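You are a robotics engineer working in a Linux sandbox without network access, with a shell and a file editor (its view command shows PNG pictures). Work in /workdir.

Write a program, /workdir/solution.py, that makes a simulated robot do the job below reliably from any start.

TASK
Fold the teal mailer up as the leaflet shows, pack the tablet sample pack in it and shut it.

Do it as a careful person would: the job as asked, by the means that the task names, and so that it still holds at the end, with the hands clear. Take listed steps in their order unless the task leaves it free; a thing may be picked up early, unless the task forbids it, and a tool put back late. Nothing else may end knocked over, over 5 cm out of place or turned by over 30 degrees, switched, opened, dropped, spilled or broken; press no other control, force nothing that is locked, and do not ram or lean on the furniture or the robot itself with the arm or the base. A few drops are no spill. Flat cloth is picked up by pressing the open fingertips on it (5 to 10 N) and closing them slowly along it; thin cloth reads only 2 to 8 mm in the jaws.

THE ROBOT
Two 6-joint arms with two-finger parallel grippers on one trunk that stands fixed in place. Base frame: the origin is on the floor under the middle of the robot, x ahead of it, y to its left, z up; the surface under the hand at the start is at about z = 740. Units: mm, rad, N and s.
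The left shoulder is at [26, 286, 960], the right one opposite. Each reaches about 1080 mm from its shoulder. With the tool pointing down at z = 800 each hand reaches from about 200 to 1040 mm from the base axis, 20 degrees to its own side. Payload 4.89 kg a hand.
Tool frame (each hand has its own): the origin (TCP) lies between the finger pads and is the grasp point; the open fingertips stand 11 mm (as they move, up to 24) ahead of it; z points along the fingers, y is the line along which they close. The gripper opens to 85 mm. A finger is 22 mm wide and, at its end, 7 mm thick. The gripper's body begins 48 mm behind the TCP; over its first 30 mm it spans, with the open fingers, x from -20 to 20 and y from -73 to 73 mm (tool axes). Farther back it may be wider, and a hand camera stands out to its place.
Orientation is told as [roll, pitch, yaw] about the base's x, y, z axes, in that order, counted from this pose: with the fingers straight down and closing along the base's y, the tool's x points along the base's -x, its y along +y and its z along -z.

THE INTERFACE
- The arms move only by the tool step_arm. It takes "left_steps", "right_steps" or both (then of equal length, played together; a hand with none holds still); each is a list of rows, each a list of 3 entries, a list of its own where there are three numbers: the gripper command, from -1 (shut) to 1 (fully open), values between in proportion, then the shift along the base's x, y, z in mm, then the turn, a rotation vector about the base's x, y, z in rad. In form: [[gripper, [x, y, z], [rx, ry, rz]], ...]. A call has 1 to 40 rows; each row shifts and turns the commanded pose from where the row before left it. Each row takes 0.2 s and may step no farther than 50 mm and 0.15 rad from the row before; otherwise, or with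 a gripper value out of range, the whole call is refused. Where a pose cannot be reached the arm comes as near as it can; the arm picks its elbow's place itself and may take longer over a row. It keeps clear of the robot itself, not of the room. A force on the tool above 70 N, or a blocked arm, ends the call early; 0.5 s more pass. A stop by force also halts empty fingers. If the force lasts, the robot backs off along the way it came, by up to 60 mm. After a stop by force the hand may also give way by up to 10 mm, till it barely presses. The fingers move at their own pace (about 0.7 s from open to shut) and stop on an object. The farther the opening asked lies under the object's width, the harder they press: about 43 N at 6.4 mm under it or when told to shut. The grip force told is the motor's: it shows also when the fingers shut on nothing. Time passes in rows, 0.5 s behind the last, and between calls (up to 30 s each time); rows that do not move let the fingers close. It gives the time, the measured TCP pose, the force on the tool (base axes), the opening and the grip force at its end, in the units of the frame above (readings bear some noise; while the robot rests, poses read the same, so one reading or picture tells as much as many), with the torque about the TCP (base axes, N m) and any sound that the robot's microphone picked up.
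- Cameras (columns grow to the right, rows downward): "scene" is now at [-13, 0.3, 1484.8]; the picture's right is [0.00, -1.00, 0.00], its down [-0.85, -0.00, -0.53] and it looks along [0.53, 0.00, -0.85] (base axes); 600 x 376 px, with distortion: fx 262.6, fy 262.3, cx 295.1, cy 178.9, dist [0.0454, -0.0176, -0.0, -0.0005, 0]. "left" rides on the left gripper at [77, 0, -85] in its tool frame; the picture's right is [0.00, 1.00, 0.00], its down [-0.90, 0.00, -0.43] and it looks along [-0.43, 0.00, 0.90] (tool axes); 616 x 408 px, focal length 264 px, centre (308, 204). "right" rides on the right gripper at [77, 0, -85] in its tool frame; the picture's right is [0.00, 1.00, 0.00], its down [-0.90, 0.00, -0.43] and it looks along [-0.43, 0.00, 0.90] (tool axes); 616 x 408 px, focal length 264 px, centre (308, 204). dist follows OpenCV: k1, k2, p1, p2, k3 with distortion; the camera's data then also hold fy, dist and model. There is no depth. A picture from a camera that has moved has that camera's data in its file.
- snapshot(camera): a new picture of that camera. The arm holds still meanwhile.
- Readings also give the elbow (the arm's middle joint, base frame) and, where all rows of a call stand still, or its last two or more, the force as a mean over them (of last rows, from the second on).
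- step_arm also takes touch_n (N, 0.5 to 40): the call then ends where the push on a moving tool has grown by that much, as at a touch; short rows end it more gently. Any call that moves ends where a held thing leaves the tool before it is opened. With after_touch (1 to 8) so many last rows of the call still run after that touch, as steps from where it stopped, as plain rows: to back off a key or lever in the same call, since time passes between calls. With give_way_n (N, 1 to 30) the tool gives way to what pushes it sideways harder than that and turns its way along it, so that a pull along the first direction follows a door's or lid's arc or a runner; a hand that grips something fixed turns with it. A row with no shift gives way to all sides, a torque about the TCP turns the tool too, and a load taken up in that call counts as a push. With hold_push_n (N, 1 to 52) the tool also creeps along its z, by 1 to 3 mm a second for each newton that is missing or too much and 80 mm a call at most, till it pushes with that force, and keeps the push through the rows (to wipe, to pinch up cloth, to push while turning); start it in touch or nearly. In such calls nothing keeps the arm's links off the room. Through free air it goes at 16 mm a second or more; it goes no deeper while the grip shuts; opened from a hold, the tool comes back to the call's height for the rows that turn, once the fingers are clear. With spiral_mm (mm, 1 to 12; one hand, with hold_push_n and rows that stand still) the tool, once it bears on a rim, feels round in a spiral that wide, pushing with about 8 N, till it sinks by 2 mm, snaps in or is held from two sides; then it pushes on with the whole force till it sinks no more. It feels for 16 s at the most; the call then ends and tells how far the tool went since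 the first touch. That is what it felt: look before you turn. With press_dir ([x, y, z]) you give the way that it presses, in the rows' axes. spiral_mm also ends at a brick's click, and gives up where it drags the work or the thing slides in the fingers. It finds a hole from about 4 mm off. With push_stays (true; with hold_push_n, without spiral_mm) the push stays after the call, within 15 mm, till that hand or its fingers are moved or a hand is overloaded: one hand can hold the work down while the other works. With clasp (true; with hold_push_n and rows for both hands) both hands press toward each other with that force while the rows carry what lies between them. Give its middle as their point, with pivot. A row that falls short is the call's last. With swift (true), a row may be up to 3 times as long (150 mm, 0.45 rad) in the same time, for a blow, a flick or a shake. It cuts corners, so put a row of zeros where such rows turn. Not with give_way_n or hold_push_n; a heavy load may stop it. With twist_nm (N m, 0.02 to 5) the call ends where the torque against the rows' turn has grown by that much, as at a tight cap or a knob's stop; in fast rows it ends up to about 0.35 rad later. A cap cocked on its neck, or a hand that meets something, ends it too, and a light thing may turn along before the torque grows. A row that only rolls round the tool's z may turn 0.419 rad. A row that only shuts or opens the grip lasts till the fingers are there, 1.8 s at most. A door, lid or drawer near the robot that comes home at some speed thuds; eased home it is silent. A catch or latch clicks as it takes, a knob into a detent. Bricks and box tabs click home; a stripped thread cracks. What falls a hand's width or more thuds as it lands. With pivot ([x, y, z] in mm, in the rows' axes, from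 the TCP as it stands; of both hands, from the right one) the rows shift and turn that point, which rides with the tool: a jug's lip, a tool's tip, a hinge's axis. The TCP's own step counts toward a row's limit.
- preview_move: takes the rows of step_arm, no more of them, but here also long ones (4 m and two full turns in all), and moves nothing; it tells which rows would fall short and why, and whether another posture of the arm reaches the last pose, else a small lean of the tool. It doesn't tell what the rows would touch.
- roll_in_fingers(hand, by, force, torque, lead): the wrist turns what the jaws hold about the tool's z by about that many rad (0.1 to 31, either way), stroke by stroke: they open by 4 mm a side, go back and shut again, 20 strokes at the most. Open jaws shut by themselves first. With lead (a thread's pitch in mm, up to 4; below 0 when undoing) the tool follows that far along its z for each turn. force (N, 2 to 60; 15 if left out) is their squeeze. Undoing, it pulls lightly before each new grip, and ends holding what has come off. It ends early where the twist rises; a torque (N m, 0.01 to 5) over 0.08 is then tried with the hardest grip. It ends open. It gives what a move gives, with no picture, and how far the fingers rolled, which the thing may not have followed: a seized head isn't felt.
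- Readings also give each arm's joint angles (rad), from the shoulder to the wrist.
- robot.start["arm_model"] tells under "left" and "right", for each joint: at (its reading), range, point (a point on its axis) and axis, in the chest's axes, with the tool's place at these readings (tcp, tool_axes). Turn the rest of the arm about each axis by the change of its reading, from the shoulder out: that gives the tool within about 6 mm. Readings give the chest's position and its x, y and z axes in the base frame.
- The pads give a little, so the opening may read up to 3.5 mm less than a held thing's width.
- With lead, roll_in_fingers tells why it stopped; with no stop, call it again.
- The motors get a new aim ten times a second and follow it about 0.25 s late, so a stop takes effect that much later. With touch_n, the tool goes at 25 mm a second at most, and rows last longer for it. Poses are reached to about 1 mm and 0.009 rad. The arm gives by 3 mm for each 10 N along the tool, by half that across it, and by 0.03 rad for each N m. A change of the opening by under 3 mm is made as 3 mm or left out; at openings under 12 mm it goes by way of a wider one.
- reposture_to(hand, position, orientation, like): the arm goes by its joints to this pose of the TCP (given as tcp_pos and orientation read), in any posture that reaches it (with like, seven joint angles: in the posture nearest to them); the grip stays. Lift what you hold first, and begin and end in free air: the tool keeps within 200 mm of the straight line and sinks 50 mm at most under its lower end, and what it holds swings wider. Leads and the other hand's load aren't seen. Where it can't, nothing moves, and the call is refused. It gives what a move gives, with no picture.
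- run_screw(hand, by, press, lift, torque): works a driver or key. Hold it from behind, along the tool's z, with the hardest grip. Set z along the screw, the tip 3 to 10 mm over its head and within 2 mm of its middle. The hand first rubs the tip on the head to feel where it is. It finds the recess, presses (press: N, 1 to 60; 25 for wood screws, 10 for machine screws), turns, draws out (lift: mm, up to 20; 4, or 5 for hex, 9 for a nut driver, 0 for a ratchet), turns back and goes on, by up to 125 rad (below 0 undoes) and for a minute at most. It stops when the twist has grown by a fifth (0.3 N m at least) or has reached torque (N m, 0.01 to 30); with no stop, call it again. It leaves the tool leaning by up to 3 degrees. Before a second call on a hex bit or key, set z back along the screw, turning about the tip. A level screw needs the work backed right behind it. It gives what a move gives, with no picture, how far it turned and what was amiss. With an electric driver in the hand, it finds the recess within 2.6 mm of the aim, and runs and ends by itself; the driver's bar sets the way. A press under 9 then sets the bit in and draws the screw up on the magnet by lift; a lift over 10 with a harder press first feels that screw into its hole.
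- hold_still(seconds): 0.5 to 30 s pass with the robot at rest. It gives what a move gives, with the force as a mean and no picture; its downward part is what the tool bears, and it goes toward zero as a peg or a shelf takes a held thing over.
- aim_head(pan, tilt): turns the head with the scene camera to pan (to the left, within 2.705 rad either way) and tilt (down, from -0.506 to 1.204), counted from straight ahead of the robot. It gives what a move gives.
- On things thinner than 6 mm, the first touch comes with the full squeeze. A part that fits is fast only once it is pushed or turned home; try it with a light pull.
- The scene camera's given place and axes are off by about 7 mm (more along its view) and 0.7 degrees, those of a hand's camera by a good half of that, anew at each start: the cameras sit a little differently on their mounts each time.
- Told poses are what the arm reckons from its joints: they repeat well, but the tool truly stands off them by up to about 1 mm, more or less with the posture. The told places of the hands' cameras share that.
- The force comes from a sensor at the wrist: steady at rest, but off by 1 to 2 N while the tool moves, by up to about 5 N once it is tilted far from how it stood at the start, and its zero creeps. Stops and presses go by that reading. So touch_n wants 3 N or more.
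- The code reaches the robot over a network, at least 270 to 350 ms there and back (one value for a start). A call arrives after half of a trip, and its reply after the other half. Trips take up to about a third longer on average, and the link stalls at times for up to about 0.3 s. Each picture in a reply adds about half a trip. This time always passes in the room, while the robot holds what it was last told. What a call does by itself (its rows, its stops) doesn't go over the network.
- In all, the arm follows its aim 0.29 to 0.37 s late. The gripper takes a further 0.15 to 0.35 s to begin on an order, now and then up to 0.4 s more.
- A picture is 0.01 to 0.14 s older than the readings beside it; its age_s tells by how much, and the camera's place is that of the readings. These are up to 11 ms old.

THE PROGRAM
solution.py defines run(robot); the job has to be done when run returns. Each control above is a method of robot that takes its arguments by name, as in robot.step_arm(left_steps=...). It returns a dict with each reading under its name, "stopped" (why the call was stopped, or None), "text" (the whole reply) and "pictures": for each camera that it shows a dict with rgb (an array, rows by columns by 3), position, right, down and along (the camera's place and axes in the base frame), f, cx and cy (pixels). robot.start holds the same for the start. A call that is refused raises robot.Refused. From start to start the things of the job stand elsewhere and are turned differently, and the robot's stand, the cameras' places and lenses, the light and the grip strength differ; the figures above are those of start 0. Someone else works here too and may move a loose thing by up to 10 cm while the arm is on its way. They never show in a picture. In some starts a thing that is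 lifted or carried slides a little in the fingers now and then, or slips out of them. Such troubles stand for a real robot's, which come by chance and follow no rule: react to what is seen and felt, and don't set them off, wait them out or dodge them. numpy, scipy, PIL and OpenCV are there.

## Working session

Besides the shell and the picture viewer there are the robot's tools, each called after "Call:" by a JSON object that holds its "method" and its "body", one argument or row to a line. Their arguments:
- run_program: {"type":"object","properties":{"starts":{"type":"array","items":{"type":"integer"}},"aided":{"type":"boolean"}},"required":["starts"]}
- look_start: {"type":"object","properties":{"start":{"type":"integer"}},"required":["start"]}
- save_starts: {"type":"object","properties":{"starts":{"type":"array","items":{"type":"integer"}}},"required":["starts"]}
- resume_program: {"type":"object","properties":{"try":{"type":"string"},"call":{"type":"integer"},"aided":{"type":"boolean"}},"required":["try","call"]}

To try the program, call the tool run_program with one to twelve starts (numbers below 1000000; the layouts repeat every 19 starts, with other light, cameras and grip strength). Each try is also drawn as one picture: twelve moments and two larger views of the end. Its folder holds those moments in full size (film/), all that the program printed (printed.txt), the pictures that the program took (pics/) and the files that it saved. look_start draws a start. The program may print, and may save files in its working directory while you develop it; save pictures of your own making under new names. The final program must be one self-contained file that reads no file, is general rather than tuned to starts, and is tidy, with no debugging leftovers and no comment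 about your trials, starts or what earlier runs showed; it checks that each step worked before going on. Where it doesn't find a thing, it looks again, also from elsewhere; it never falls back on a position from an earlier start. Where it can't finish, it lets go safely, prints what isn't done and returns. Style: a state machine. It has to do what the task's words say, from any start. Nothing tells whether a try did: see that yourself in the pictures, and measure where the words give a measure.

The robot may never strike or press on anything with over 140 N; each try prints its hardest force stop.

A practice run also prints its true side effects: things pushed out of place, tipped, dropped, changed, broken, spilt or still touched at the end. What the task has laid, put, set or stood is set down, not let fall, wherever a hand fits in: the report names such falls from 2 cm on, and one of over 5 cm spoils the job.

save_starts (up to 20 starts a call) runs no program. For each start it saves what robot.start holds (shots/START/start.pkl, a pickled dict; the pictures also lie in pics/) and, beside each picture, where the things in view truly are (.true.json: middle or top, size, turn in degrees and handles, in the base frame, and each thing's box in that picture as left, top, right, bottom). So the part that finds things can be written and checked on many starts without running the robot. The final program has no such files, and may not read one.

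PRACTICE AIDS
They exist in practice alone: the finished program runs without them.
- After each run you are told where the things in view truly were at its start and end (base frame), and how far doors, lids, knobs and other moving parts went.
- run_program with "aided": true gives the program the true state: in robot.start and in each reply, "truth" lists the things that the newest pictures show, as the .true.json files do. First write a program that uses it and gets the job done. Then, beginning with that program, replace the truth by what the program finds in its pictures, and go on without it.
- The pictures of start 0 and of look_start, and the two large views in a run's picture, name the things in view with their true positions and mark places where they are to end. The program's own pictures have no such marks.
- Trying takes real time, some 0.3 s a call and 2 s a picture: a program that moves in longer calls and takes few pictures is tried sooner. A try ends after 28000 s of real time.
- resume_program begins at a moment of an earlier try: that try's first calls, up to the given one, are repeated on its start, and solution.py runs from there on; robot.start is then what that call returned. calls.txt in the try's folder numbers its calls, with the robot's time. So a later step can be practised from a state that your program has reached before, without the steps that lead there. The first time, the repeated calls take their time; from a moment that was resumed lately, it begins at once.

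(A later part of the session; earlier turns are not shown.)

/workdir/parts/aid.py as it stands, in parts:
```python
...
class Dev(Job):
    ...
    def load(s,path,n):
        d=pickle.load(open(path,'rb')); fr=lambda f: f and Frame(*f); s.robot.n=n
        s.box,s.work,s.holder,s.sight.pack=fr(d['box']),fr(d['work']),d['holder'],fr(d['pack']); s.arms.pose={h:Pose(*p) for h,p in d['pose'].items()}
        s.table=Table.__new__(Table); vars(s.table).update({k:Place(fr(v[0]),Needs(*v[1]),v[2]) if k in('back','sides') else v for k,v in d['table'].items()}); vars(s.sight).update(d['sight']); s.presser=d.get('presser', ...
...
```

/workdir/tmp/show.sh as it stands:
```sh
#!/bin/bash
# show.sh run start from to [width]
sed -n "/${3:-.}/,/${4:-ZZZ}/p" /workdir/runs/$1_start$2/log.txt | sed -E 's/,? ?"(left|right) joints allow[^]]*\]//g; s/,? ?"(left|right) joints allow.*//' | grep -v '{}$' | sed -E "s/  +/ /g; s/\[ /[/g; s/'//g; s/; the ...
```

```bash
cd /workdir && awk '/^#10[5-8] /{p=1} /^#108 /{exit} p' runs/029_start4/texts.txt | grep -v "^right\|^chest\|^head\|torque" | cut -c1-300; grep -h "work " runs/029_start*/log.txt | cut -c1-140; grep -c "out of reach" runs/029_start*/texts.txt; cat runs/029_start3/printed.txt | tail; python - <<'E'
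import json,glob
names=set()
for f in glob.glob('shots/*/pics/*.true.json')+glob.glob('shots/*/*.true.json')+glob.glob('pics/**/*.true.json',recursive=True):
    for t in (lambda d: d if isinstance(d,list) else d.get('things',[]))(json.load(open(f))): names.add(t['name'])
print(sorted(n for n in names if 'mailer' not in n))
E
```

```text
#105 step_arm t: 243.4
left_tcp_pos: [491.7, 84.2, 768.2]
left_orientation: [-0.836, 0.002, 0.189]
left_contact_force: [0.7, 1.3, 1.8]
left_mean force: [0.54, 0.96, 1.93]
left_gripper_width: 0.0
left_grip_force: 17.5
left_joint angles: [0.063, 0.668, 0.0, 2.351, 3.286, 0.77, 0.365]
left_elbow: [323.1, 396.1, 1292.9]
left joints allow a turn about the tool's z of: [3.316, -2.618]
#106 step_arm t: 245.3
left_tcp_pos: [473.8, 166.9, 784.4]
left_orientation: [-0.838, 0.0, 0.189]
left_contact_force: [0.6, -0.1, 2.2]
left_gripper_width: 0.0
left_grip_force: 17.5
left_joint angles: [-0.155, 0.513, 0.0, 2.487, 3.037, 0.733, 0.051]
left_elbow: [266.8, 445.0, 1330.1]
left joints allow a turn about the tool's z of: [2.967, -2.967]
#107 step_arm t: 247.0
left_tcp_pos: [359.5, 165.8, 827.7]
left_orientation: [-0.836, 0.002, 0.19]
left_contact_force: [1.6, 0.2, 2.1]
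left_gripper_width: 0.0
left_grip_force: 17.7
left_joint angles: [-0.22, 0.171, 0.0, 2.789, 2.925, 0.735, -0.045]
left_elbow: [132.1, 429.0, 1379.1]
left hand out of reach, approached as far as the arm can: row 3 (row 3: the arm would meet the robot's body; short by 5.0 mm and 0.0 rad)
left joints allow a turn about the tool's z of: [2.967, -2.967]
 11.8 work right [([370.0, -70.0, 740.0], -90.0), ([445.0, 45.0, 740.0], -90.0)] l[-1,0,0] w0 r[-1,0,0] w0 [ 0 -1  1] 0 0 
 11.4 work right [([395.0, -90.0, 740.0], -90.0), ([465.0, -90.0, 740.0], -90.0)] l[-1,0,0] w0 r[0,0,0] w0 [-1  0  1] 1 0 
 11.9 work right [([425.0, -15.0, 740.0], -90.0), ([495.0, 45.0, 740.0], -90.0)] l[0,1,0] w0 r[0,0,0] w0 [0 0 1] 0 0 
 11.8 work left [([635.0, -125.0, 740.0], -40.0), ([545.0, -30.0, 740.0], -45.0)] l[0,-1,1] w0 r[0,-1,0] w0 [-1  0  1] 0 0 
 11.8 work right [([320.0, -145.0, 740.0], -80.0), ([475.0, -5.0, 740.0], -80.0)] l[0,0,1] w0 r[0,0,0] w0 [-2  0  1] 0 0 
 12.1 work right [([340.0, -85.0, 740.0], -85.0), ([470.0, 50.0, 740.0], -85.0)] l[-1,1,0] w0 r[0,0,0] w0 [1 0 1] 1 0 
runs/029_start1/texts.txt:0
runs/029_start10/texts.txt:0
runs/029_start12/texts.txt:0
runs/029_start3/texts.txt:13657
runs/029_start4/texts.txt:11343
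runs/029_start9/texts.txt:0
Step 'front_wall': the front wall's edge slips off the pad.
['blue plug', 'green plug', 'red plug', 'tablet sample pack', 'wiring chart', 'yellow plug']
```

View /workdir/runs/029_start4/film.png

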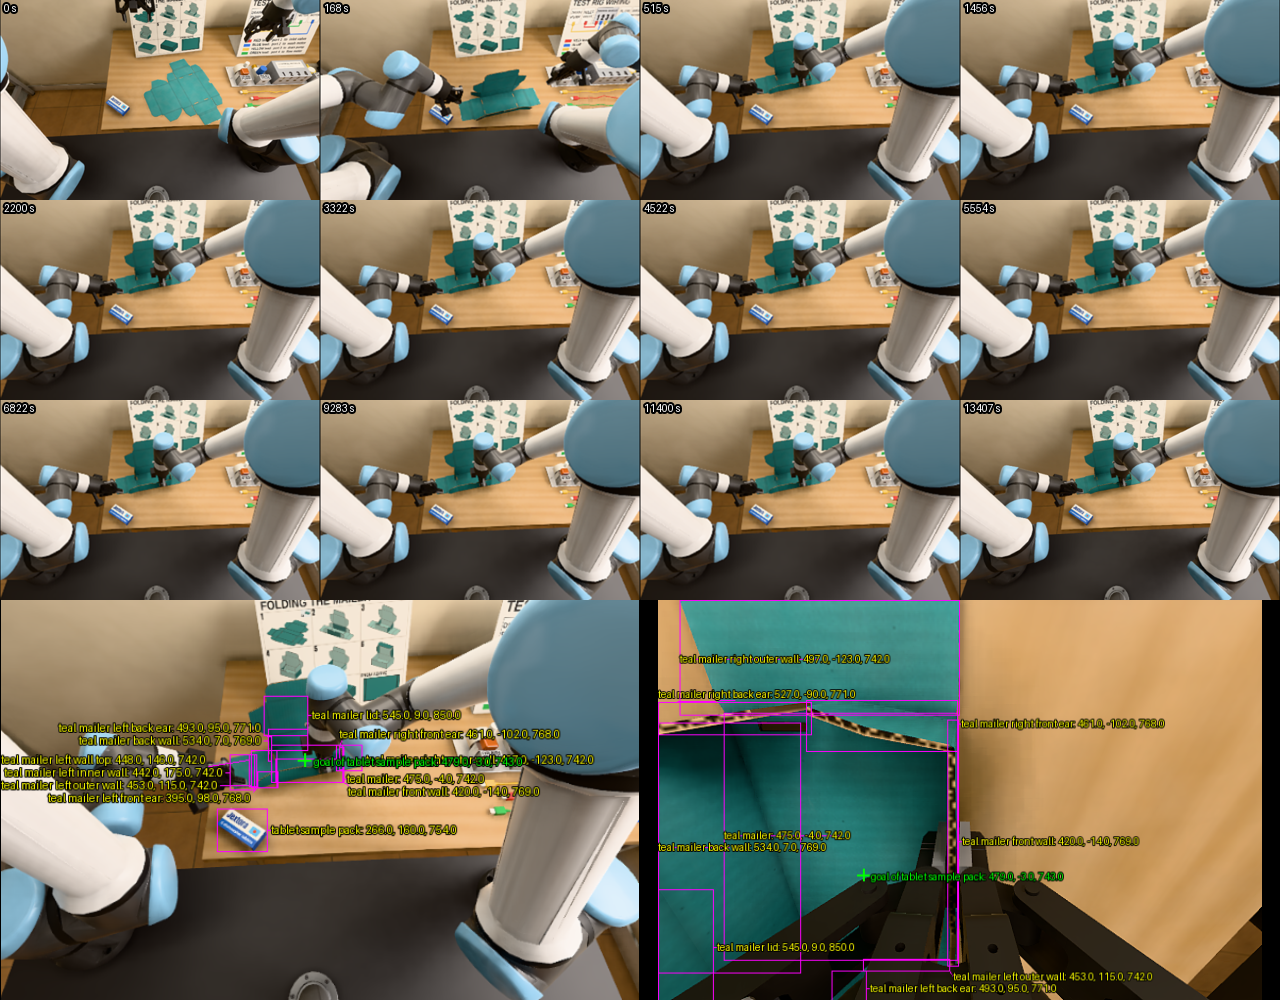

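```bash
cd /workdir && for s in 1 9 12; do echo == $s; tmp/show.sh 029 $s '=side left' ZZZ 200 | cut -c1-200 | sed -E 's/ F=[0-9]+ B=[0-9]+//; s/(L|R)(fe|be)=-?[0-9]+ ?//g' | head -75; done | head -150; grep -h "HELPED\|TROUBLE" runs/029_start*/log.txt | cut -c1-150
```

```text
== 1
279.4 =side left #122 l[0,1,1] w0 r[0,-2,12] w3 [-1 0 2] 0 0 
 see 1 [-0.6 -0.6] 0.3 389 47 Rbe 91/85
288.9 tilted l[0,2,3] w0 r[0,0,0] w3 [0 0 13] 0 6 Ro=5
291.1 under l[-1,2,2] w0 r[5,-2,17] w3 [0 1 2] 0 0 Lo=10 Lt=5 Li=5 
295.4 outer up l[-2,2,3] w0 r[4,-2,16] w3 [0 1 2] 0 0 Lo=90 Lt=42 Li=13 
299.5 rolled l[-2,2,4] w33 r[4,-1,16] w3 [-1 1 1] 0 0 Lo=90 Lt=99 Li=48 
302.3 pinched l[-3,2,-1] w10 r[3,-2,16] w3 [-1 1 2] 0 0 Lo=90 Lt=69 Li=109 
304.8 seated l[-4,-2,15] w9 r[3,1,13] w3 [-1 1 1] 0 0 Lo=90 Lt=77 Li=103 
306.9 side l[0,0,1] w30 r[3,0,16] w3 [-1 1 2] 0 0 Lo=90 Lt=79 Li=100 
 #134 311.9 {heard: click, click}
311.9 pressed l[-1,-7,37] w0 r[1,3,12] w3 [-1 1 1] 0 0 Lo=90 Lt=94 Li=86 
 see 1 [-1.1 -1.3] 1.1 334 25 Rbe 90/85
315.8 =side right #139 l[1,1,1] w0 r[2,0,16] w3 [-1 -1 2] 1 0 Lo=90 Lt=93 Li=86 
 see 1 [-1.3 -0.1] 0.9 457 52 
334.8 gripped l[-1,1,0] w3 r[1,1,0] w0 [-1 0 1] 0 0 Lo=90 Lt=93 Li=86 
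 see 1 [-0.6 -0.8] 0.3 375 20 
342.1 tilted l[0,1,-1] w3 r[2,0,1] w0 [-2 0 13] 0 6 Lo=90 Lt=93 Li=86 
344.3 under l[-4,-4,25] w3 r[2,1,0] w0 [-2 0 2] 0 0 Lo=90 Lt=93 Li=86 Ro=10 Rt=5 Ri=5
348.5 outer up l[-3,-2,22] w3 r[4,1,2] w0 [-2 0 2] 0 0 Lo=90 Lt=93 Li=86 Ro=90 Rt=38 Ri=13
351.9 rolled l[-2,-3,23] w3 r[-1,0,3] w34 [-1 1 2] 0 0 Lo=90 Lt=93 Li=86 Ro=90 Rt=99 Ri=48
354.7 pinched l[-1,-3,21] w3 r[0,1,-1] w9 [-1 1 2] 0 0 Lo=90 Lt=93 Li=86 Ro=90 Rt=71 Ri=109
357.4 seated l[0,-1,22] w3 r[2,-1,14] w10 [-1 1 1] 0 0 Lo=90 Lt=93 Li=86 Ro=90 Rt=78 Ri=103
359.7 side l[0,-1,22] w3 r[0,1,0] w30 [-1 1 2] 0 0 Lo=90 Lt=93 Li=86 Ro=90 Rt=79 Ri=100
 #158 364.7 {heard: click, click}
364.7 pressed l[0,1,18] w3 r[3,-6,32] w0 [-1 1 1] 0 0 Lo=90 Lt=93 Li=86 Ro=90 Rt=94 Ri=86
 see 1 [-1.8 -0.2] 0.5 301 25 
368.5 =pack #163 l[-1,0,21] w3 r[0,1,1] w0 [-2 0 2] 0 0 Lo=90 Lt=93 Li=86 Ro=90 Rt=93 Ri=87
 see 1 [-1.8 -1. ] 0.8 447 20 
 pack True 1.43 [3.1 3.9 14. ] -1.0
 pack True 1.56 [1.3 -0.6 14. ] 0.5
394.8 picked l[0,1,-1] w52 r[2,-3,16] w0 [-2 -1 1] 1 0 Lo=90 Lt=93 Li=86 Ro=90 Rt=93 Ri=87
400.8 down l[0,0,1] w52 r[2,-1,15] w0 [-2 -1 1] 1 0 lid=-4 Lo=90 Lt=93 Li=86 Ro=90 Rt=93 Ri=87
406.8 packed l[0,1,2] w0 r[2,0,16] w0 [-2 0 1] 0 0 Lo=90 Lt=93 Li=86 Ro=90 Rt=93 Ri=87
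 see 1 [-0.9 -1.4] 0.4 584 20 
410.6 =pack #180 l[1,1,2] w0 r[0,0,1] w0 [-1 -1 1] 0 0 Lo=90 Lt=93 Li=86 Ro=90 Rt=93 Ri=87
410.6 inside [1. 1. 3.] l[1,1,2] w0 r[0,0,1] w0 [-1 -1 1] 0 0 Lo=90 Lt=93 Li=86 Ro=90 Rt=93 Ri=87
410.6 =wing left #180 l[1,1,2] w0 r[0,0,1] w0 [-1 -1 1] 0 0 Lo=90 Lt=93 Li=86 Ro=90 Rt=93 Ri=87
 see 1 [-1. -2.5] 0.6 408 36 
423.7 gripped l[0,1,2] w0 r[1,-1,0] w3 [-1 2 2] 1 0 Lo=90 Lt=93 Li=86 Ro=90 Rt=93 Ri=87
 see 2 [-1.8 -1.9] 0.7 325 50 
433.2 wing 90 l[-1,3,3] w0 r[3,-4,15] w3 [-2 -2 3] 1 2 lid=5 Lw=88 Lo=90 Lt=93 Li=86 Ro=90 Rt=93 Ri=87
439.6 wing over l[-1,-1,2] w0 r[7,1,16] w4 [4 2 1] -3 0 lid=-4 Lw=159 Lo=90 Lt=93 Li=86 Ro=90 Rt=92 Ri=87
442.4 wing l[0,1,1] w0 r[4,1,12] w3 [1 0 1] -1 0 Lo=90 Lt=93 Li=86 Ro=90 Rt=92 Ri=87
 see 1 [-1.2 -1.5] 0.2 342 39 
442.4 =wing right #196 l[0,1,1] w0 r[4,1,12] w3 [-1 -2 1] 0 0 Lo=90 Lt=93 Li=86 Ro=90 Rt=92 Ri=87
 see 1 [-1.4 -1.4] 0.4 401 24 
461.9 gripped l[-1,1,0] w3 r[0,0,1] w0 [-2 2 2] -1 0 Lw=92 Lo=90 Lt=93 Li=86 Ro=90 Rt=92 Ri=87
 see 1 [-1.8 -0.1] 0.5 302 19 
470.3 wing 90 l[-2,-3,19] w3 r[4,1,1] w0 [-1 0 3] -1 1 F=91 lid=5 Lw=92 Lo=90 Lt=93 Li=86 Rw=84 Ro=90 Rt=92 Ri=87
476.7 wing over l[-3,0,19] w3 r[2,-2,2] w0 [-3 3 1] 1 0 lid=-5 Lo=90 Lt=93 Li=86 Rw=164 Ro=90 Rt=92 Ri=87
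479.5 wing l[-3,1,18] w3 r[1,1,1] w0 [-3 3 2] 1 0 Lw=92 Lo=90 Lt=93 Li=86 Ro=90 Rt=92 Ri=87
 see 1 [-1.6 0.1] -0.0 325 26 
479.5 =tuck #213 l[-3,1,17] w3 r[1,1,1] w0 [-2 0 2] 0 0 Lw=92 Lo=90 Lt=93 Li=86 Ro=90 Rt=92 Ri=87
 see 1 [-1.4 -0.8] 0.3 462 26 
503.3 forked l[0,0,-1] w6 r[2,-1,16] w0 [-1 -1 1] 0 0 lid=-2 Lw=92 Lt=93 Li=86 Rw=94 Ro=90 Rt=92 Ri=87
507.3 tuck over l[3,-1,4] w4 r[1,2,14] w0 [-3 2 1] -1 0 tuck=82 lid=-18 Lw=92 Lt=93 Li=86 Rw=94 Ro=90 Rt=92 Ri=87
511.1 tuck l[0,1,0] w40 r[0,2,11] w0 [-7 -3 1] 3 0 tuck=41 lid=-5 Lw=92 Lo=90 Lt=93 Li=86 Rw=94 Ro=90 Rt=92 Ri=87
 see 1 [-2.2 -1.2] 1.1 447 29 tuck 60/41
 HELPED tuck
515.3 =shut #227 l[0,2,1] w0 r[1,2,11] w0 [-2 -1 1] 1 0 tuck=41 lid=-5 Lw=92 Lo=90 Lt=93 Li=86 Rw=94 Ro=90 Rt=92 Ri=87
 #229 531.7 {stopped: stopped in row 6 (left hand): the held thing left the tool, stopped in row 6 (left hand): the held thing left the tool; the commanded pose is now the measured one}
533.1 cornered l[1,-1,5] w31 r[2,3,16] w0 [-2 -1 1] 1 0 tuck=116 lid=28 Lw=92 Lo=90 Lt=93 Li=86 Rw=94 Ro=90 Rt=92 Ri=87
533.1 squeeze 1.1 l[1,-1,5] w31 r[2,3,16] w0 [-2 -1 1] 1 0 tuck=116 lid=28 Lw=92 Lo=90 Lt=93 Li=86 Rw=94 Ro=90 Rt=92 Ri=87
535.5 entered l[4,-2,3] w31 r[2,3,17] w0 [-2 -1 1] 1 0 tuck=118 lid=69 Lw=92 Lo=90 Lt=93 Li=86 Rw=94 Ro=90 Rt=92 Ri=87
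535.5 squeeze 2.5 l[4,-2,3] w31 r[2,3,17] w0 [-2 -1 1] 1 0 tuck=118 lid=69 Lw=92 Lo=90 Lt=93 Li=86 Rw=94 Ro=90 Rt=92 Ri=87
539.3 down l[-1,0,5] w32 r[2,2,16] w0 [-2 -1 1] 0 0 tuck=88 lid=91 Lw=92 Lo=90 Lt=93 Li=87 Rw=94 Ro=90 Rt=92 Ri=87
547.3 shut l[0,1,0] w32 r[3,2,16] w0 [-2 -1 1] 0 0 tuck=88 lid=91 Lw=92 Lo=90 Lt=93 Li=87 Rw=94 Ro=90 Rt=92 Ri=87
 see 1 [-1.7 -0.5] -0.0 543 28 lid 85/91
555.0 =shut #239 l[0,1,2] w0 r[1,1,0] w0 [-2 0 1] 0 0 tuck=88 lid=91 Lw=92 Lo=90 Lt=93 Li=87 Rw=94 Ro=90 Rt=92 Ri=87
== 9
279.6 =side left #122 l[-1,1,1] w0 r[-1,-1,12] w3 [1 0 2] 1 0 
 see 1 [0.8 0.3] 0.6 388 35 Rbe 90/86
289.9 tilted l[0,1,1] w0 r[1,0,-1] w3 [2 -1 13] 1 6 Ro=5
292.2 under l[-1,1,0] w0 r[2,-2,16] w3 [1 0 2] 0 0 Lo=10 Lt=5 Li=5 
296.4 outer up l[-3,1,2] w0 r[2,-2,16] w3 [1 0 2] 0 0 Lo=90 Lt=40 Li=13 
299.8 rolled l[0,1,2] w34 r[1,-1,17] w3 [1 0 1] 0 0 Lo=90 Lt=99 Li=48 
 #131 303.7 {stopped: stopped in row 9 (left hand): the held thing left the tool, stopped in row 9 (left hand): the held thing left the tool; the commanded pose is now the measured one}
305.3 pinched l[-1,2,0] w10 r[-2,-1,17] w3 [1 0 2] 1 0 Lo=90 Lt=79 Li=101 
 #133 308.1 {heard: click, click}
308.1 seated l[-2,-3,17] w10 r[-1,-1,17] w3 [1 0 1] 1 0 Lo=90 Lt=80 Li=100 
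310.3 side l[0,0,-1] w30 r[0,0,16] w3 [1 0 2] 1 0 Lo=90 Lt=80 Li=99 
 see 1 [1.2 -0.6] 0.8 299 26 Lt 93/80 Li 86/99 Rbe 90/86
 HELPED left top
 HELPED left inner
312.3 =side right #138 l[0,1,0] w0 r[-1,-1,16] w3 [1 -1 2] 1 0 Lo=90 Lt=80 Li=99 
 see 1 [-1.3 -0.5] 0.3 461 12 Lt 93/80 Li 86/99
331.1 gripped l[0,0,0] w3 r[0,-1,-1] w0 [0 0 2] 0 0 Lo=90 Lt=80 Li=99 
 see 1 [-0.7 -1. ] 0.7 379 12 Lt 93/80 Li 86/99
338.6 tilted l[-1,0,-1] w3 r[1,0,0] w0 [-1 0 12] 0 6 Lo=90 Lt=80 Li=99 
340.8 under l[-5,-5,24] w3 r[1,-1,-1] w0 [-1 0 2] 0 0 Lo=90 Lt=80 Li=99 Ro=10 Rt=5 Ri=5
345.0 outer up l[-4,-4,24] w3 r[2,-1,2] w0 [-1 0 2] 0 0 Lo=90 Lt=80 Li=99 Ro=90 Rt=41 Ri=13
349.9 rolled l[-4,-4,25] w3 r[-1,0,2] w32 [-1 1 2] 0 0 Lo=90 Lt=80 Li=99 Ro=89 Rt=98 Ri=51
352.7 pinched l[0,-2,23] w3 r[-2,-2,-2] w12 [0 1 2] 0 0 Lo=90 Lt=80 Li=99 Ro=90 Rt=70 Ri=107
 #155 355.5 {heard: click, click}
355.5 seated l[-1,-2,24] w3 r[3,-3,12] w10 [0 1 1] 0 0 Lo=90 Lt=80 Li=99 Ro=90 Rt=80 Ri=100
357.7 side l[0,-2,22] w3 r[-1,0,-1] w30 [0 1 2] 0 0 Lo=90 Lt=80 Li=99 Ro=90 Rt=80 Ri=99
 see 1 [-1.6 -1.2] 0.2 300 16 Lt 93/80 Li 86/99 Rt 93/80 Ri 86/99
 HELPED right top
 HELPED right inner
359.7 =pack #160 l[-2,-2,22] w3 r[0,-1,0] w0 [-2 -1 2] 0 0 Lo=90 Lt=80 Li=99 Ro=90 Rt=80 Ri=99
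 see 1 [0. -0.2] 0.0 443 21 Lt 93/80 Li 86/99 Rt 93/80 Ri 86/99
 pack True 1.54 [0.7 2.8 14. ] 0.0
 pack True 1.61 [-0.9 0.2 14. ] 0.5
387.2 picked l[0,0,-2] w52 r[1,-4,22] w0 [0 0 1] 0 0 Lo=90 Lt=80 Li=99 Ro=90 Rt=80 Ri=99
393.1 down l[0,-1,1] w52 r[1,-3,22] w0 [0 0 1] 0 0 lid=-3 Lo=90 Lt=80 Li=99 Ro=90 Rt=80 Ri=99
399.1 packed l[0,0,1] w0 r[1,-2,21] w0 [0 0 1] 0 0 Lo=90 Lt=80 Li=99 Ro=90 Rt=80 Ri=99
 see 1 [-0.2 -0.8] 0.1 590 20 Lt 93/80 Li 86/99 Rt 93/80 Ri 86/99
402.9 =pack #177 l[0,0,0] w0 r[0,-1,0] w0 [0 -1 1] 0 0 Lo=90 Lt=80 Li=99 Ro=90 Rt=80 Ri=99
402.9 inside [1. 1. 3.] l[0,0,0] w0 r[0,-1,0] w0 [0 -1 1] 0 0 Lo=90 Lt=80 Li=99 Ro=90 Rt=80 Ri=99
402.9 =wing left #177 l[0,0,0] w0 r[0,-1,0] w0 [0 -1 1] 0 0 Lo=90 Lt=80 Li=99 Ro=90 Rt=80 Ri=99
 see 1 [0.5 -0.6] 0.2 384 47 Lt 93/80 Li 86/99 Rt 93/80 Ri 86/99
415.9 gripped l[-1,0,0] w0 r[0,-1,-1] w3 [0 0 2] 0 0 Lo=90 Lt=80 Li=99 Ro=90 Rt=80 Ri=99
 see 1 [0.5 -0.8] 0.8 323 13 Lt 93/80 Li 86/99 Rt 93/80 Ri 86/99
424.7 wing 90 l[-3,2,2] w0 r[3,-4,18] w3 [0 -1 3] 1 1 lid=6 Lw=87 Lo=90 Lt=80 Li=99 Ro=90 Rt=80 Ri=99
431.2 wing over l[-1,-1,1] w0 r[2,-2,17] w3 [2 2 1] 0 0 lid=-4 Lw=167 Lo=90 Lt=80 Li=99 Ro=90 Rt=80 Ri=99
434.0 wing l[0,1,0] w0 r[0,-1,13] w3 [2 2 2] 0 0 Lo=90 Lt=80 Li=99 Ro=90 Rt=80 Ri=99
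 see 1 [-0.1 -0.8] 0.7 328 23 Lt 93/80 Li 86/99 Rt 93/80 Ri 86/99
434.0 =wing right #193 l[0,1,0] w0 r[0,-1,13] w3 [0 -1 2] 1 0 Lo=90 Lt=80 Li=99 Ro=90 Rt=80 Ri=99
 see 1 [-1.2 -0.6] -0.0 391 26 Lt 93/80 Li 86/99 Rt 93/80 Ri 86/99
453.6 gripped l[1,0,-1] w3 r[-1,0,-1] w0 [0 -2 2] 0 0 Lw=96 Lo=90 Lt=80 Li=99 Ro=90 Rt=80 Ri=99
 see 1 [-0.9 -0.6] 0.4 311 17 Lt 93/80 Li 86/99 Rt 93/80 Ri 86/99
462.4 wing 90 l[-3,-4,18] w3 r[2,0,-1] w0 [-1 -1 3] 0 1 F=91 lid=5 Lw=96 Lo=90 Lt=80 Li=99 Rw=84 Ro=90 Rt=80 Ri=99
468.8 wing over l[-2,1,16] w3 r[1,-2,0] w0 [-3 2 1] 2 0 lid=-5 Lo=90 Lt=80 Li=99 Rw=164 Ro=90 Rt=80 Ri=99
471.7 wing l[-3,0,17] w3 r[0,-1,0] w0 [-3 1 2] 1 0 Lw=96 Lo=90 Lt=80 Li=99 Ro=90 Rt=80 Ri=99
 see 1 [-0.5 -1.1] -0.1 352 16 Lt 93/80 Li 86/99 Rt 93/80 Ri 86/99
471.7 =tuck #210 l[-3,0,17] w3 r[0,-1,0] w0 [-1 -1 2] 0 0 Lw=96 Lo=90 Lt=80 Li=99 Ro=90 Rt=80 Ri=99
 see 1 [-0.1 -1. ] 0.2 474 22 Lt 93/80 Li 86/99 Rt 93/80 Ri 86/99
496.2 forked l[-1,0,-1] w6 r[2,-4,20] w0 [0 0 1] 0 0 Lw=96 Lo=90 Lt=80 Li=99 Rw=95 Ro=90 Rt=80 Ri=99
500.2 tuck over l[1,1,5] w6 r[1,0,19] w0 [0 0 1] 0 0 tuck=76 lid=-16 Lw=96 Lo=90 Lt=80 Li=99 Rw=95 Ro=90 Rt=80 Ri=99
504.0 tuck l[0,2,-1] w40 r[-1,1,18] w0 [-3 -4 1] 2 0 tuck=36 lid=-4 Lw=96 Lo=90 Lt=80 Li=99 Rw=95 Ro=90 Rt=80 Ri=99
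 see 1 [0.8 -0.9] 0.8 431 25 Lt 93/80 Li 86/99 Rt 93/81 Ri 86/99
508.2 =shut #224 l[-1,0,0] w0 r[0,1,18] w0 [1 -1 1] 1 0 tuck=36 lid=-4 Lw=96 Lo=90 Lt=80 Li=99 Rw=95 Ro=90 Rt=81 Ri=99
 #226 525.0 {stopped: stopped in row 6 (left hand): the held thing left the tool, stopped in row 6 (left hand): the held thing left the tool; the commanded pose is now the measured one}
526.6 cornered l[-1,-2,4] w32 r[2,0,22] w0 [1 -1 1] 1 0 tuck=115 lid=28 Lw=96 Lo=90 Lt=80 Li=99 Rw=95 Ro=90 Rt=81 Ri=99
526.6 squeeze 1.3 l[-1,-2,4] w32 r[2,0,22] w0 [1 -1 1] 1 0 tuck=115 lid=28 Lw=96 Lo=90 Lt=80 Li=99 Rw=95 Ro=90 Rt=81 Ri=99
529.0 entered l[0,-2,2] w32 r[1,0,22] w0 [1 -1 1] 1 0 tuck=116 lid=69 Lw=96 Lo=90 Lt=80 Li=99 Rw=95 Ro=90 Rt=81 Ri=99
529.0 squeeze 3.8 l[0,-2,2] w32 r[1,0,22] w0 [1 -1 1] 1 0 tuck=116 lid=69 Lw=96 Lo=90 Lt=80 Li=99 Rw=95 Ro=90 Rt=81 Ri=99
532.9 down l[-2,0,2] w34 r[2,0,22] w0 [1 -1 1] 0 0 tuck=88 lid=91 Lw=96 Lo=90 Lt=80 Li=99 Rw=95 Ro=90 Rt=81 Ri=98
540.9 shut l[-1,-1,-1] w34 r[2,0,21] w0 [0 -1 1] 0 0 tuck=88 lid=91 Lw=96 Lo=90 Lt=80 Li=99 Rw=94 Ro=90 Rt=81 Ri=98
 see 1 [-0.7 -0.6] -0.2 541 26 lid 85/91 Lt 93/80 Li 86/99 Rt 93/81 Ri 86/98
548.6 =shut #236 l[-1,0,0] w0 r[0,-1,0] w0 [-1 -1 1] 0 0 tuck=88 lid=91 Lw=96 Lo=90 Lt=80 Li=99 Rw=94 Ro=90 Rt=81 Ri=98
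== 12
299.1 =side left #130 l[-1,1,0] w0 r[3,0,12] w3 [1 -1 2] -1 0 
 see 1 [0.7 -0.7] -0.6 401 20 
309.3 tilted l[-3,0,1] w0 r[1,0,0] w3 [1 -2 12] -1 6 Ro=5
311.5 under l[-4,0,0] w0 r[3,-2,16] w3 [1 -1 2] -1 0 Lo=10 Lt=6 Li=5 
315.7 outer up l[-4,0,2] w0 r[2,-3,17] w3 [1 -1 1] -1 0 Lo=90 Lt=41 Li=13 
319.8 rolled l[-1,1,5] w32 r[2,-3,18] w3 [0 -1 1] -1 0 Lo=90 Lt=99 Li=48 
322.7 pinched l[0,0,2] w12 r[2,-2,19] w3 [0 -1 2] -1 0 Lo=90 Lt=70 Li=107 
      HELPED tuck
      HELPED left top
      HELPED left inner
 95.9 TROUBLE the front wall's edge slips off the pad l[-6,-4,27] w0 r[-1,0,0] w40 [2 1 1] 0 0 
      HELPED left top
      HELPED left inner
      HELPED right top
      HELPED right inner
```

```bash
cd /workdir && tmp/show.sh 029 3 . '=turn_blank' 170 | head -66; for s in 1 4 9 10 12; do echo == $s; tmp/show.sh 029 $s '=front_wall' 'let go' 150; done
```

```text
=survey #0
 see scene [8.9 -17.4] -0.4 233 0 
 see scene [-0.6 -0.3] -0.2 233 0 
 see scene [-0.6 -0.3] -0.2 233 0 
 see left [-0.6 -0.3] -0.2 224 7 
 see right [-0.6 -0.3] -0.2 235 4 
 see scene [-0.6 -0.3] -0.2 233 0 
 see left [-0.6 -0.3] -0.2 213 3 
 see right [-0.6 -0.3] -0.2 219 4 
 pack True 1.9 [2.2 -1.5 14. ] -1.0
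 11.8 work left [([635.0, -125.0, 740.0], -40.0), ([545.0, -30.0, 740.0], -45.0)] l[0,-1,1] w0 r[0,-1,0] w0 [-1 0 1] 0 0 
 11.8 =park_pack #10 l[0,-1,1] w0 r[0,-1,0] w0 [-1 0 1] 0 0 
 pack True 1.9 [2.2 -1.5 14. ] -1.0
 11.8 margin -72 15 [570. 245. 740.] l[0,-1,1] w0 r[0,-1,0] w0 [-1 0 1] 0 0 
 pack True 1.83 [1.9 -0.7 14. ] -1.0
 pack True 1.79 [-0.2 -0.6 14. ] -1.0
 29.2 picked l[0,0,-1] w52 r[0,-1,-1] w0 [-1 0 1] 0 0 
 see 1 [-0.8 -0.2] -0.1 664 9 
 38.9 =park_pack #23 l[-1,-1,0] w0 r[0,0,-1] w0 [-1 0 1] 0 0 
 pack True 1.92 [3.1 1.1 14. ] -1.0
 38.9 margin 17 15 [570. 245. 740.] l[-1,-1,0] w0 r[0,0,-1] w0 [-1 0 1] 0 0 
 38.9 =front_wall #23 l[-1,-1,0] w0 r[0,0,-1] w0 [-1 0 1] 0 0 
 see 1 [0.3 0.8] -0.0 374 46 
 54.6 table l[-8,-5,27] w0 r[-2,-3,4] w40 [0 1 1] 0 0 
 57.3 edge l[-8,-4,27] w0 r[0,-25,4] w43 [0 1 1] 0 0 
 57.3 -1.4 4.4 l[-8,-4,27] w0 r[0,-25,4] w43 [0 1 1] 0 0 
 61.1 creased l[-7,-5,28] w0 r[0,0,0] w40 [0 1 1] 0 0 
 66.3 table l[-7,-4,27] w0 r[-2,-3,6] w40 [0 1 1] 0 0 
 69.0 edge l[-7,-4,27] w0 r[0,-26,6] w44 [0 1 1] 0 0 
 69.0 -1.4 4.5 l[-7,-4,27] w0 r[0,-26,6] w44 [0 1 1] 0 0 
 72.0 creased l[-7,-5,28] w0 r[0,0,-1] w40 [0 1 1] 0 0 
 77.3 table l[-6,-4,27] w0 r[-1,-3,7] w40 [0 1 1] 0 0 
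 80.0 edge l[-6,-4,27] w0 r[1,-26,6] w44 [1 0 1] 0 0 
 80.0 -1.4 4.5 l[-6,-4,27] w0 r[1,-26,6] w44 [1 0 1] 0 0 
 83.1 creased l[-6,-5,27] w0 r[0,-1,0] w40 [2 1 1] 0 0 
 88.4 table l[-6,-4,27] w0 r[-3,-3,8] w40 [2 1 1] 0 0 
 91.1 edge l[-5,-3,26] w0 r[0,-26,8] w44 [2 1 1] 0 0 
 91.1 -1.7 4.3 l[-5,-3,26] w0 r[0,-26,8] w44 [2 1 1] 0 0 
 94.0 creased l[-6,-5,27] w0 r[-1,0,0] w40 [2 1 1] 0 0 
 95.9 TROUBLE the front walls edge slips off the pad l[-6,-4,27] w0 r[-1,0,0] w40 [2 1 1] 0 0 
 see 1 [-1.2 -0.9] -0.3 671 9 
107.7 =front_wall #55 l[-1,-1,1] w0 r[0,-1,-1] w0 [-1 -1 2] 0 0 
 see 2 [-0.6 0.5] -0.2 371 56 
125.7 table l[-7,-5,29] w0 r[-1,-4,13] w41 [0 1 1] 0 0 
127.7 edge l[-7,-5,29] w0 r[0,-24,11] w43 [0 1 1] 0 0 
127.7 -0.1 4.4 l[-7,-5,29] w0 r[0,-24,11] w43 [0 1 1] 0 0 
130.6 creased l[-7,-5,30] w0 r[0,-1,0] w40 [0 1 1] 0 0 
135.9 table l[-6,-5,29] w0 r[-1,-4,13] w41 [0 1 1] 0 0 
138.0 edge l[-6,-4,29] w0 r[-1,-22,11] w43 [0 1 1] 0 0 
138.0 -0.1 4.4 l[-6,-4,29] w0 r[-1,-22,11] w43 [0 1 1] 0 0 
140.9 creased l[-7,-5,30] w0 r[0,0,0] w40 [0 1 1] 0 0 
146.2 table l[-5,-4,29] w0 r[-3,-4,14] w41 [0 1 1] 0 0 
148.5 edge l[-5,-4,29] w0 r[-1,-23,12] w43 [0 1 1] 0 0 
148.5 0.0 4.4 l[-5,-4,29] w0 r[-1,-23,12] w43 [0 1 1] 0 0 
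151.6 creased l[-6,-5,30] w0 r[0,0,-1] w40 [0 1 1] 0 0 
156.9 table l[-5,-4,28] w0 r[-4,-4,15] w41 [1 0 1] 0 0 
159.8 edge l[-5,-4,29] w0 r[-1,-4,10] w41 [1 0 1] 0 0 
159.8 -0.2 -1.5 l[-5,-4,29] w0 r[-1,-4,10] w41 [1 0 1] 0 0 
162.9 creased l[-3,3,27] w0 r[1,-17,6] w42 [1 5 1] 0 0 F=36
164.8 let go l[-3,3,28] w0 r[0,0,0] w40 [1 5 1] 0 0 F=13
170.3 over l[-2,3,27] w0 r[-2,-6,12] w0 [2 5 1] 0 0 F=141 Lfe=-13 Rfe=-13
176.1 held l[-2,3,27] w0 r[-1,-4,10] w0 [2 5 1] 0 0 F=144 Lfe=-20 Rfe=-20
179.9 front up l[-1,-3,1] w0 r[-1,0,-1] w0 [1 5 2] 0 0 F=84 Lfe=-7 Rfe=-7
 see 1 [-0.5 -0.6] -0.3 766 13 
185.0 =park_pack #88 l[0,-1,0] w0 r[0,-1,-1] w0 [-1 -1 2] 0 0 F=84 Rfe=-7
 pack True 1.92 [3.8 0. 14. ] -1.5
== 1
 37.2 =front_wall #20 l[-1,0,0] w0 r[-1,1,1] w0 [1 -1 1] 0 0 
 see 1 [0.1 -0.8] -0.2 378 55 
 52.4 table l[0,-1,9] w40 r[5,1,37] w0 [0 -1 1] 0 0 
 54.8 edge l[-2,-10,2] w42 r[6,1,37] w0 [0 -1 1] 0 0 
 54.8 0.2 -1.0 l[-2,-10,2] w42 r[6,1,37] w0 [0 -1 1] 0 0 
 57.8 creased l[0,-17,10] w44 r[4,6,36] w0 [0 0 1] 1 0 F=45
 59.8 let go l[-1,0,0] w40 r[5,5,36] w0 [0 0 1] 1 0 F=19
== 4
 37.5 =front_wall #20 l[0,1,0] w0 r[0,-1,0] w0 [-2 -1 1] 0 0 
 see 1 [-1.3 -0.5] -0.2 351 48 
 51.9 table l[-1,4,27] w0 r[-1,-1,8] w41 [0 -1 1] 0 0 
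 54.1 edge l[-1,5,27] w0 r[0,-9,0] w42 [0 -1 1] 0 0 
 54.1 -0.2 -0.3 l[-1,5,27] w0 r[0,-9,0] w42 [0 -1 1] 0 0 
 57.1 creased l[-1,7,27] w0 r[-1,-14,7] w44 [0 -1 1] 0 0 F=46
 59.0 let go l[-1,7,28] w0 r[-1,0,0] w40 [0 -1 1] 0 0 F=19
== 9
 38.6 =front_wall #20 l[0,1,0] w0 r[0,-1,0] w0 [1 0 1] 1 0 
 see 1 [0.8 0.4] 0.5 297 35 
 55.8 table l[-8,-8,34] w0 r[1,0,8] w40 [1 0 1] 1 0 
 58.2 edge l[-7,-8,34] w0 r[-1,-3,0] w40 [1 0 1] 1 0 
 58.2 0.3 -1.1 l[-7,-8,34] w0 r[-1,-3,0] w40 [1 0 1] 1 0 
 61.2 creased l[-6,-4,33] w0 r[2,-12,4] w42 [1 2 1] 1 0 F=42
 63.2 let go l[-6,-4,32] w0 r[1,0,0] w40 [1 2 1] 1 0 F=16
== 10
 67.2 =front_wall #40 l[-1,0,0] w0 r[0,0,0] w0 [-1 -1 1] 1 0 
 see 1 [-1.9 0.9] 0.8 309 42 
 84.1 table l[-5,-6,30] w0 r[1,-1,9] w40 [-2 1 1] 1 0 
 86.5 edge l[-5,-6,30] w0 r[-1,-4,0] w41 [-2 2 1] 1 0 
 86.5 0.0 -1.5 l[-5,-6,30] w0 r[-1,-4,0] w41 [-2 2 1] 1 0 
 89.6 creased l[-3,0,27] w0 r[0,-12,4] w42 [-1 4 1] 1 0 F=40
 91.5 let go l[-3,0,28] w0 r[0,0,0] w40 [-1 4 1] 1 0 F=15
== 12
 11.9 =front_wall #10 l[0,1,0] w0 r[0,0,0] w0 [0 0 1] 0 0 
 see 1 [-0.3 0.1] -0.2 383 45 
 31.4 table l[-6,2,29] w0 r[-3,-1,7] w40 [1 0 1] 0 0 
 33.9 edge l[-7,2,29] w0 r[0,-8,0] w41 [1 0 1] 0 0 
 33.9 0.4 -1.4 l[-7,2,29] w0 r[0,-8,0] w41 [1 0 1] 0 0 
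 37.2 creased l[-5,7,28] w0 r[-2,-16,9] w42 [1 1 1] 0 0 F=44
 39.2 let go l[-5,8,29] w0 r[0,0,0] w40 [1 1 1] 0 0 F=18
```

```bash
cd /workdir && ls runs/029_start3/pics | head -40 | tr '\n' ' '; awk '/^#(29|30|31|32) /{p=1} /^#33 /{exit} p' runs/029_start3/texts.txt | grep "^#\|right_tcp\|right_ori\|right_contact\|right_ft\|right_grip" | cut -c1-120; python - <<'E'
import cv2,glob,numpy as np
fs=sorted(glob.glob('/workdir/runs/029_start3/pics/*.png'))
sel=[f for f in fs if any(('/%03d_'%k) in f for k in range(24,28))]
print(sel)
ims=[cv2.resize(cv2.imread(f),(924,612)) for f in sel if 'left' not in f][:2]
cv2.imwrite('/workdir/tmp/a.png',np.vstack(ims))
E
```

```text
000_left.json 000_left.png 000_right.json 000_right.png 000_scene.json 000_scene.png 002_scene.json 002_scene.png 005_scene.json 005_scene.png 006_left.json 006_left.png 007_right.json 007_right.png 009_scene.json 009_scene.png 010_left.json 010_left.png 011_right.json 011_right.png 014_scene.json 014_scene.png 015_left.json 015_left.png 017_scene.json 017_scene.png 018_left.json 018_left.png 025_scene.json 025_scene.png 026_left.json 026_left.png 027_right.json 027_right.png 030_scene.json 030_scene.png 031_left.json 031_left.png 032_right.json 032_right.png #29 step_arm t: 52.5
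right_tcp_pos: [662.1, -216.7, 772.4]
right_orientation: [-0.105, 0.0, 2.426]
right_contact_force: [-0.3, 0.1, -0.1]
right_ft_torque: [-0.04, -0.04, -0.01]
right_gripper_width: 39.9
right_grip_force: 0.0
#30 step_arm t: 54.6
right_tcp_pos: [662.3, -217.0, 763.0]
right_orientation: [-0.105, 0.0, 2.426]
right_contact_force: [-2.9, -0.8, 4.1]
right_ft_torque: [-0.08, -0.03, -0.03]
right_gripper_width: 39.9
right_grip_force: 1.3
#31 step_arm t: 57.3
right_tcp_pos: [663.6, -215.7, 762.6]
right_orientation: [-0.086, -0.002, 2.421]
right_contact_force: [-16.6, -19.3, 3.9]
right_ft_torque: [-0.36, 0.2, -0.22]
right_gripper_width: 43.0
right_grip_force: 13.6
#32 step_arm t: 61.1
right_tcp_pos: [680.4, -196.3, 801.3]
right_orientation: [-0.108, 0.0, 2.429]
right_contact_force: [-0.5, 0.0, -0.5]
right_ft_torque: [0.0, -0.08, -0.02]
right_gripper_width: 39.9
right_grip_force: 0.0
['/workdir/runs/029_start3/pics/025_scene.png', '/workdir/runs/029_start3/pics/026_left.png', '/workdir/runs/029_start3/pics/027_right.png']
```

```bash
cd /workdir && python - <<'E'
import cv2,numpy as np
a=cv2.imread('runs/029_start3/pics/032_right.png'); b=cv2.imread('runs/029_start3/pics/027_right.png'); c=cv2.imread('runs/029_start3/pics/000_scene.png')
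cv2.imwrite('tmp/a.png',np.vstack([np.hstack([a,b]),cv2.resize(c[0:250,100:550],(1232,684),interpolation=cv2.INTER_CUBIC)]))
E
```

```text
(no output)
```

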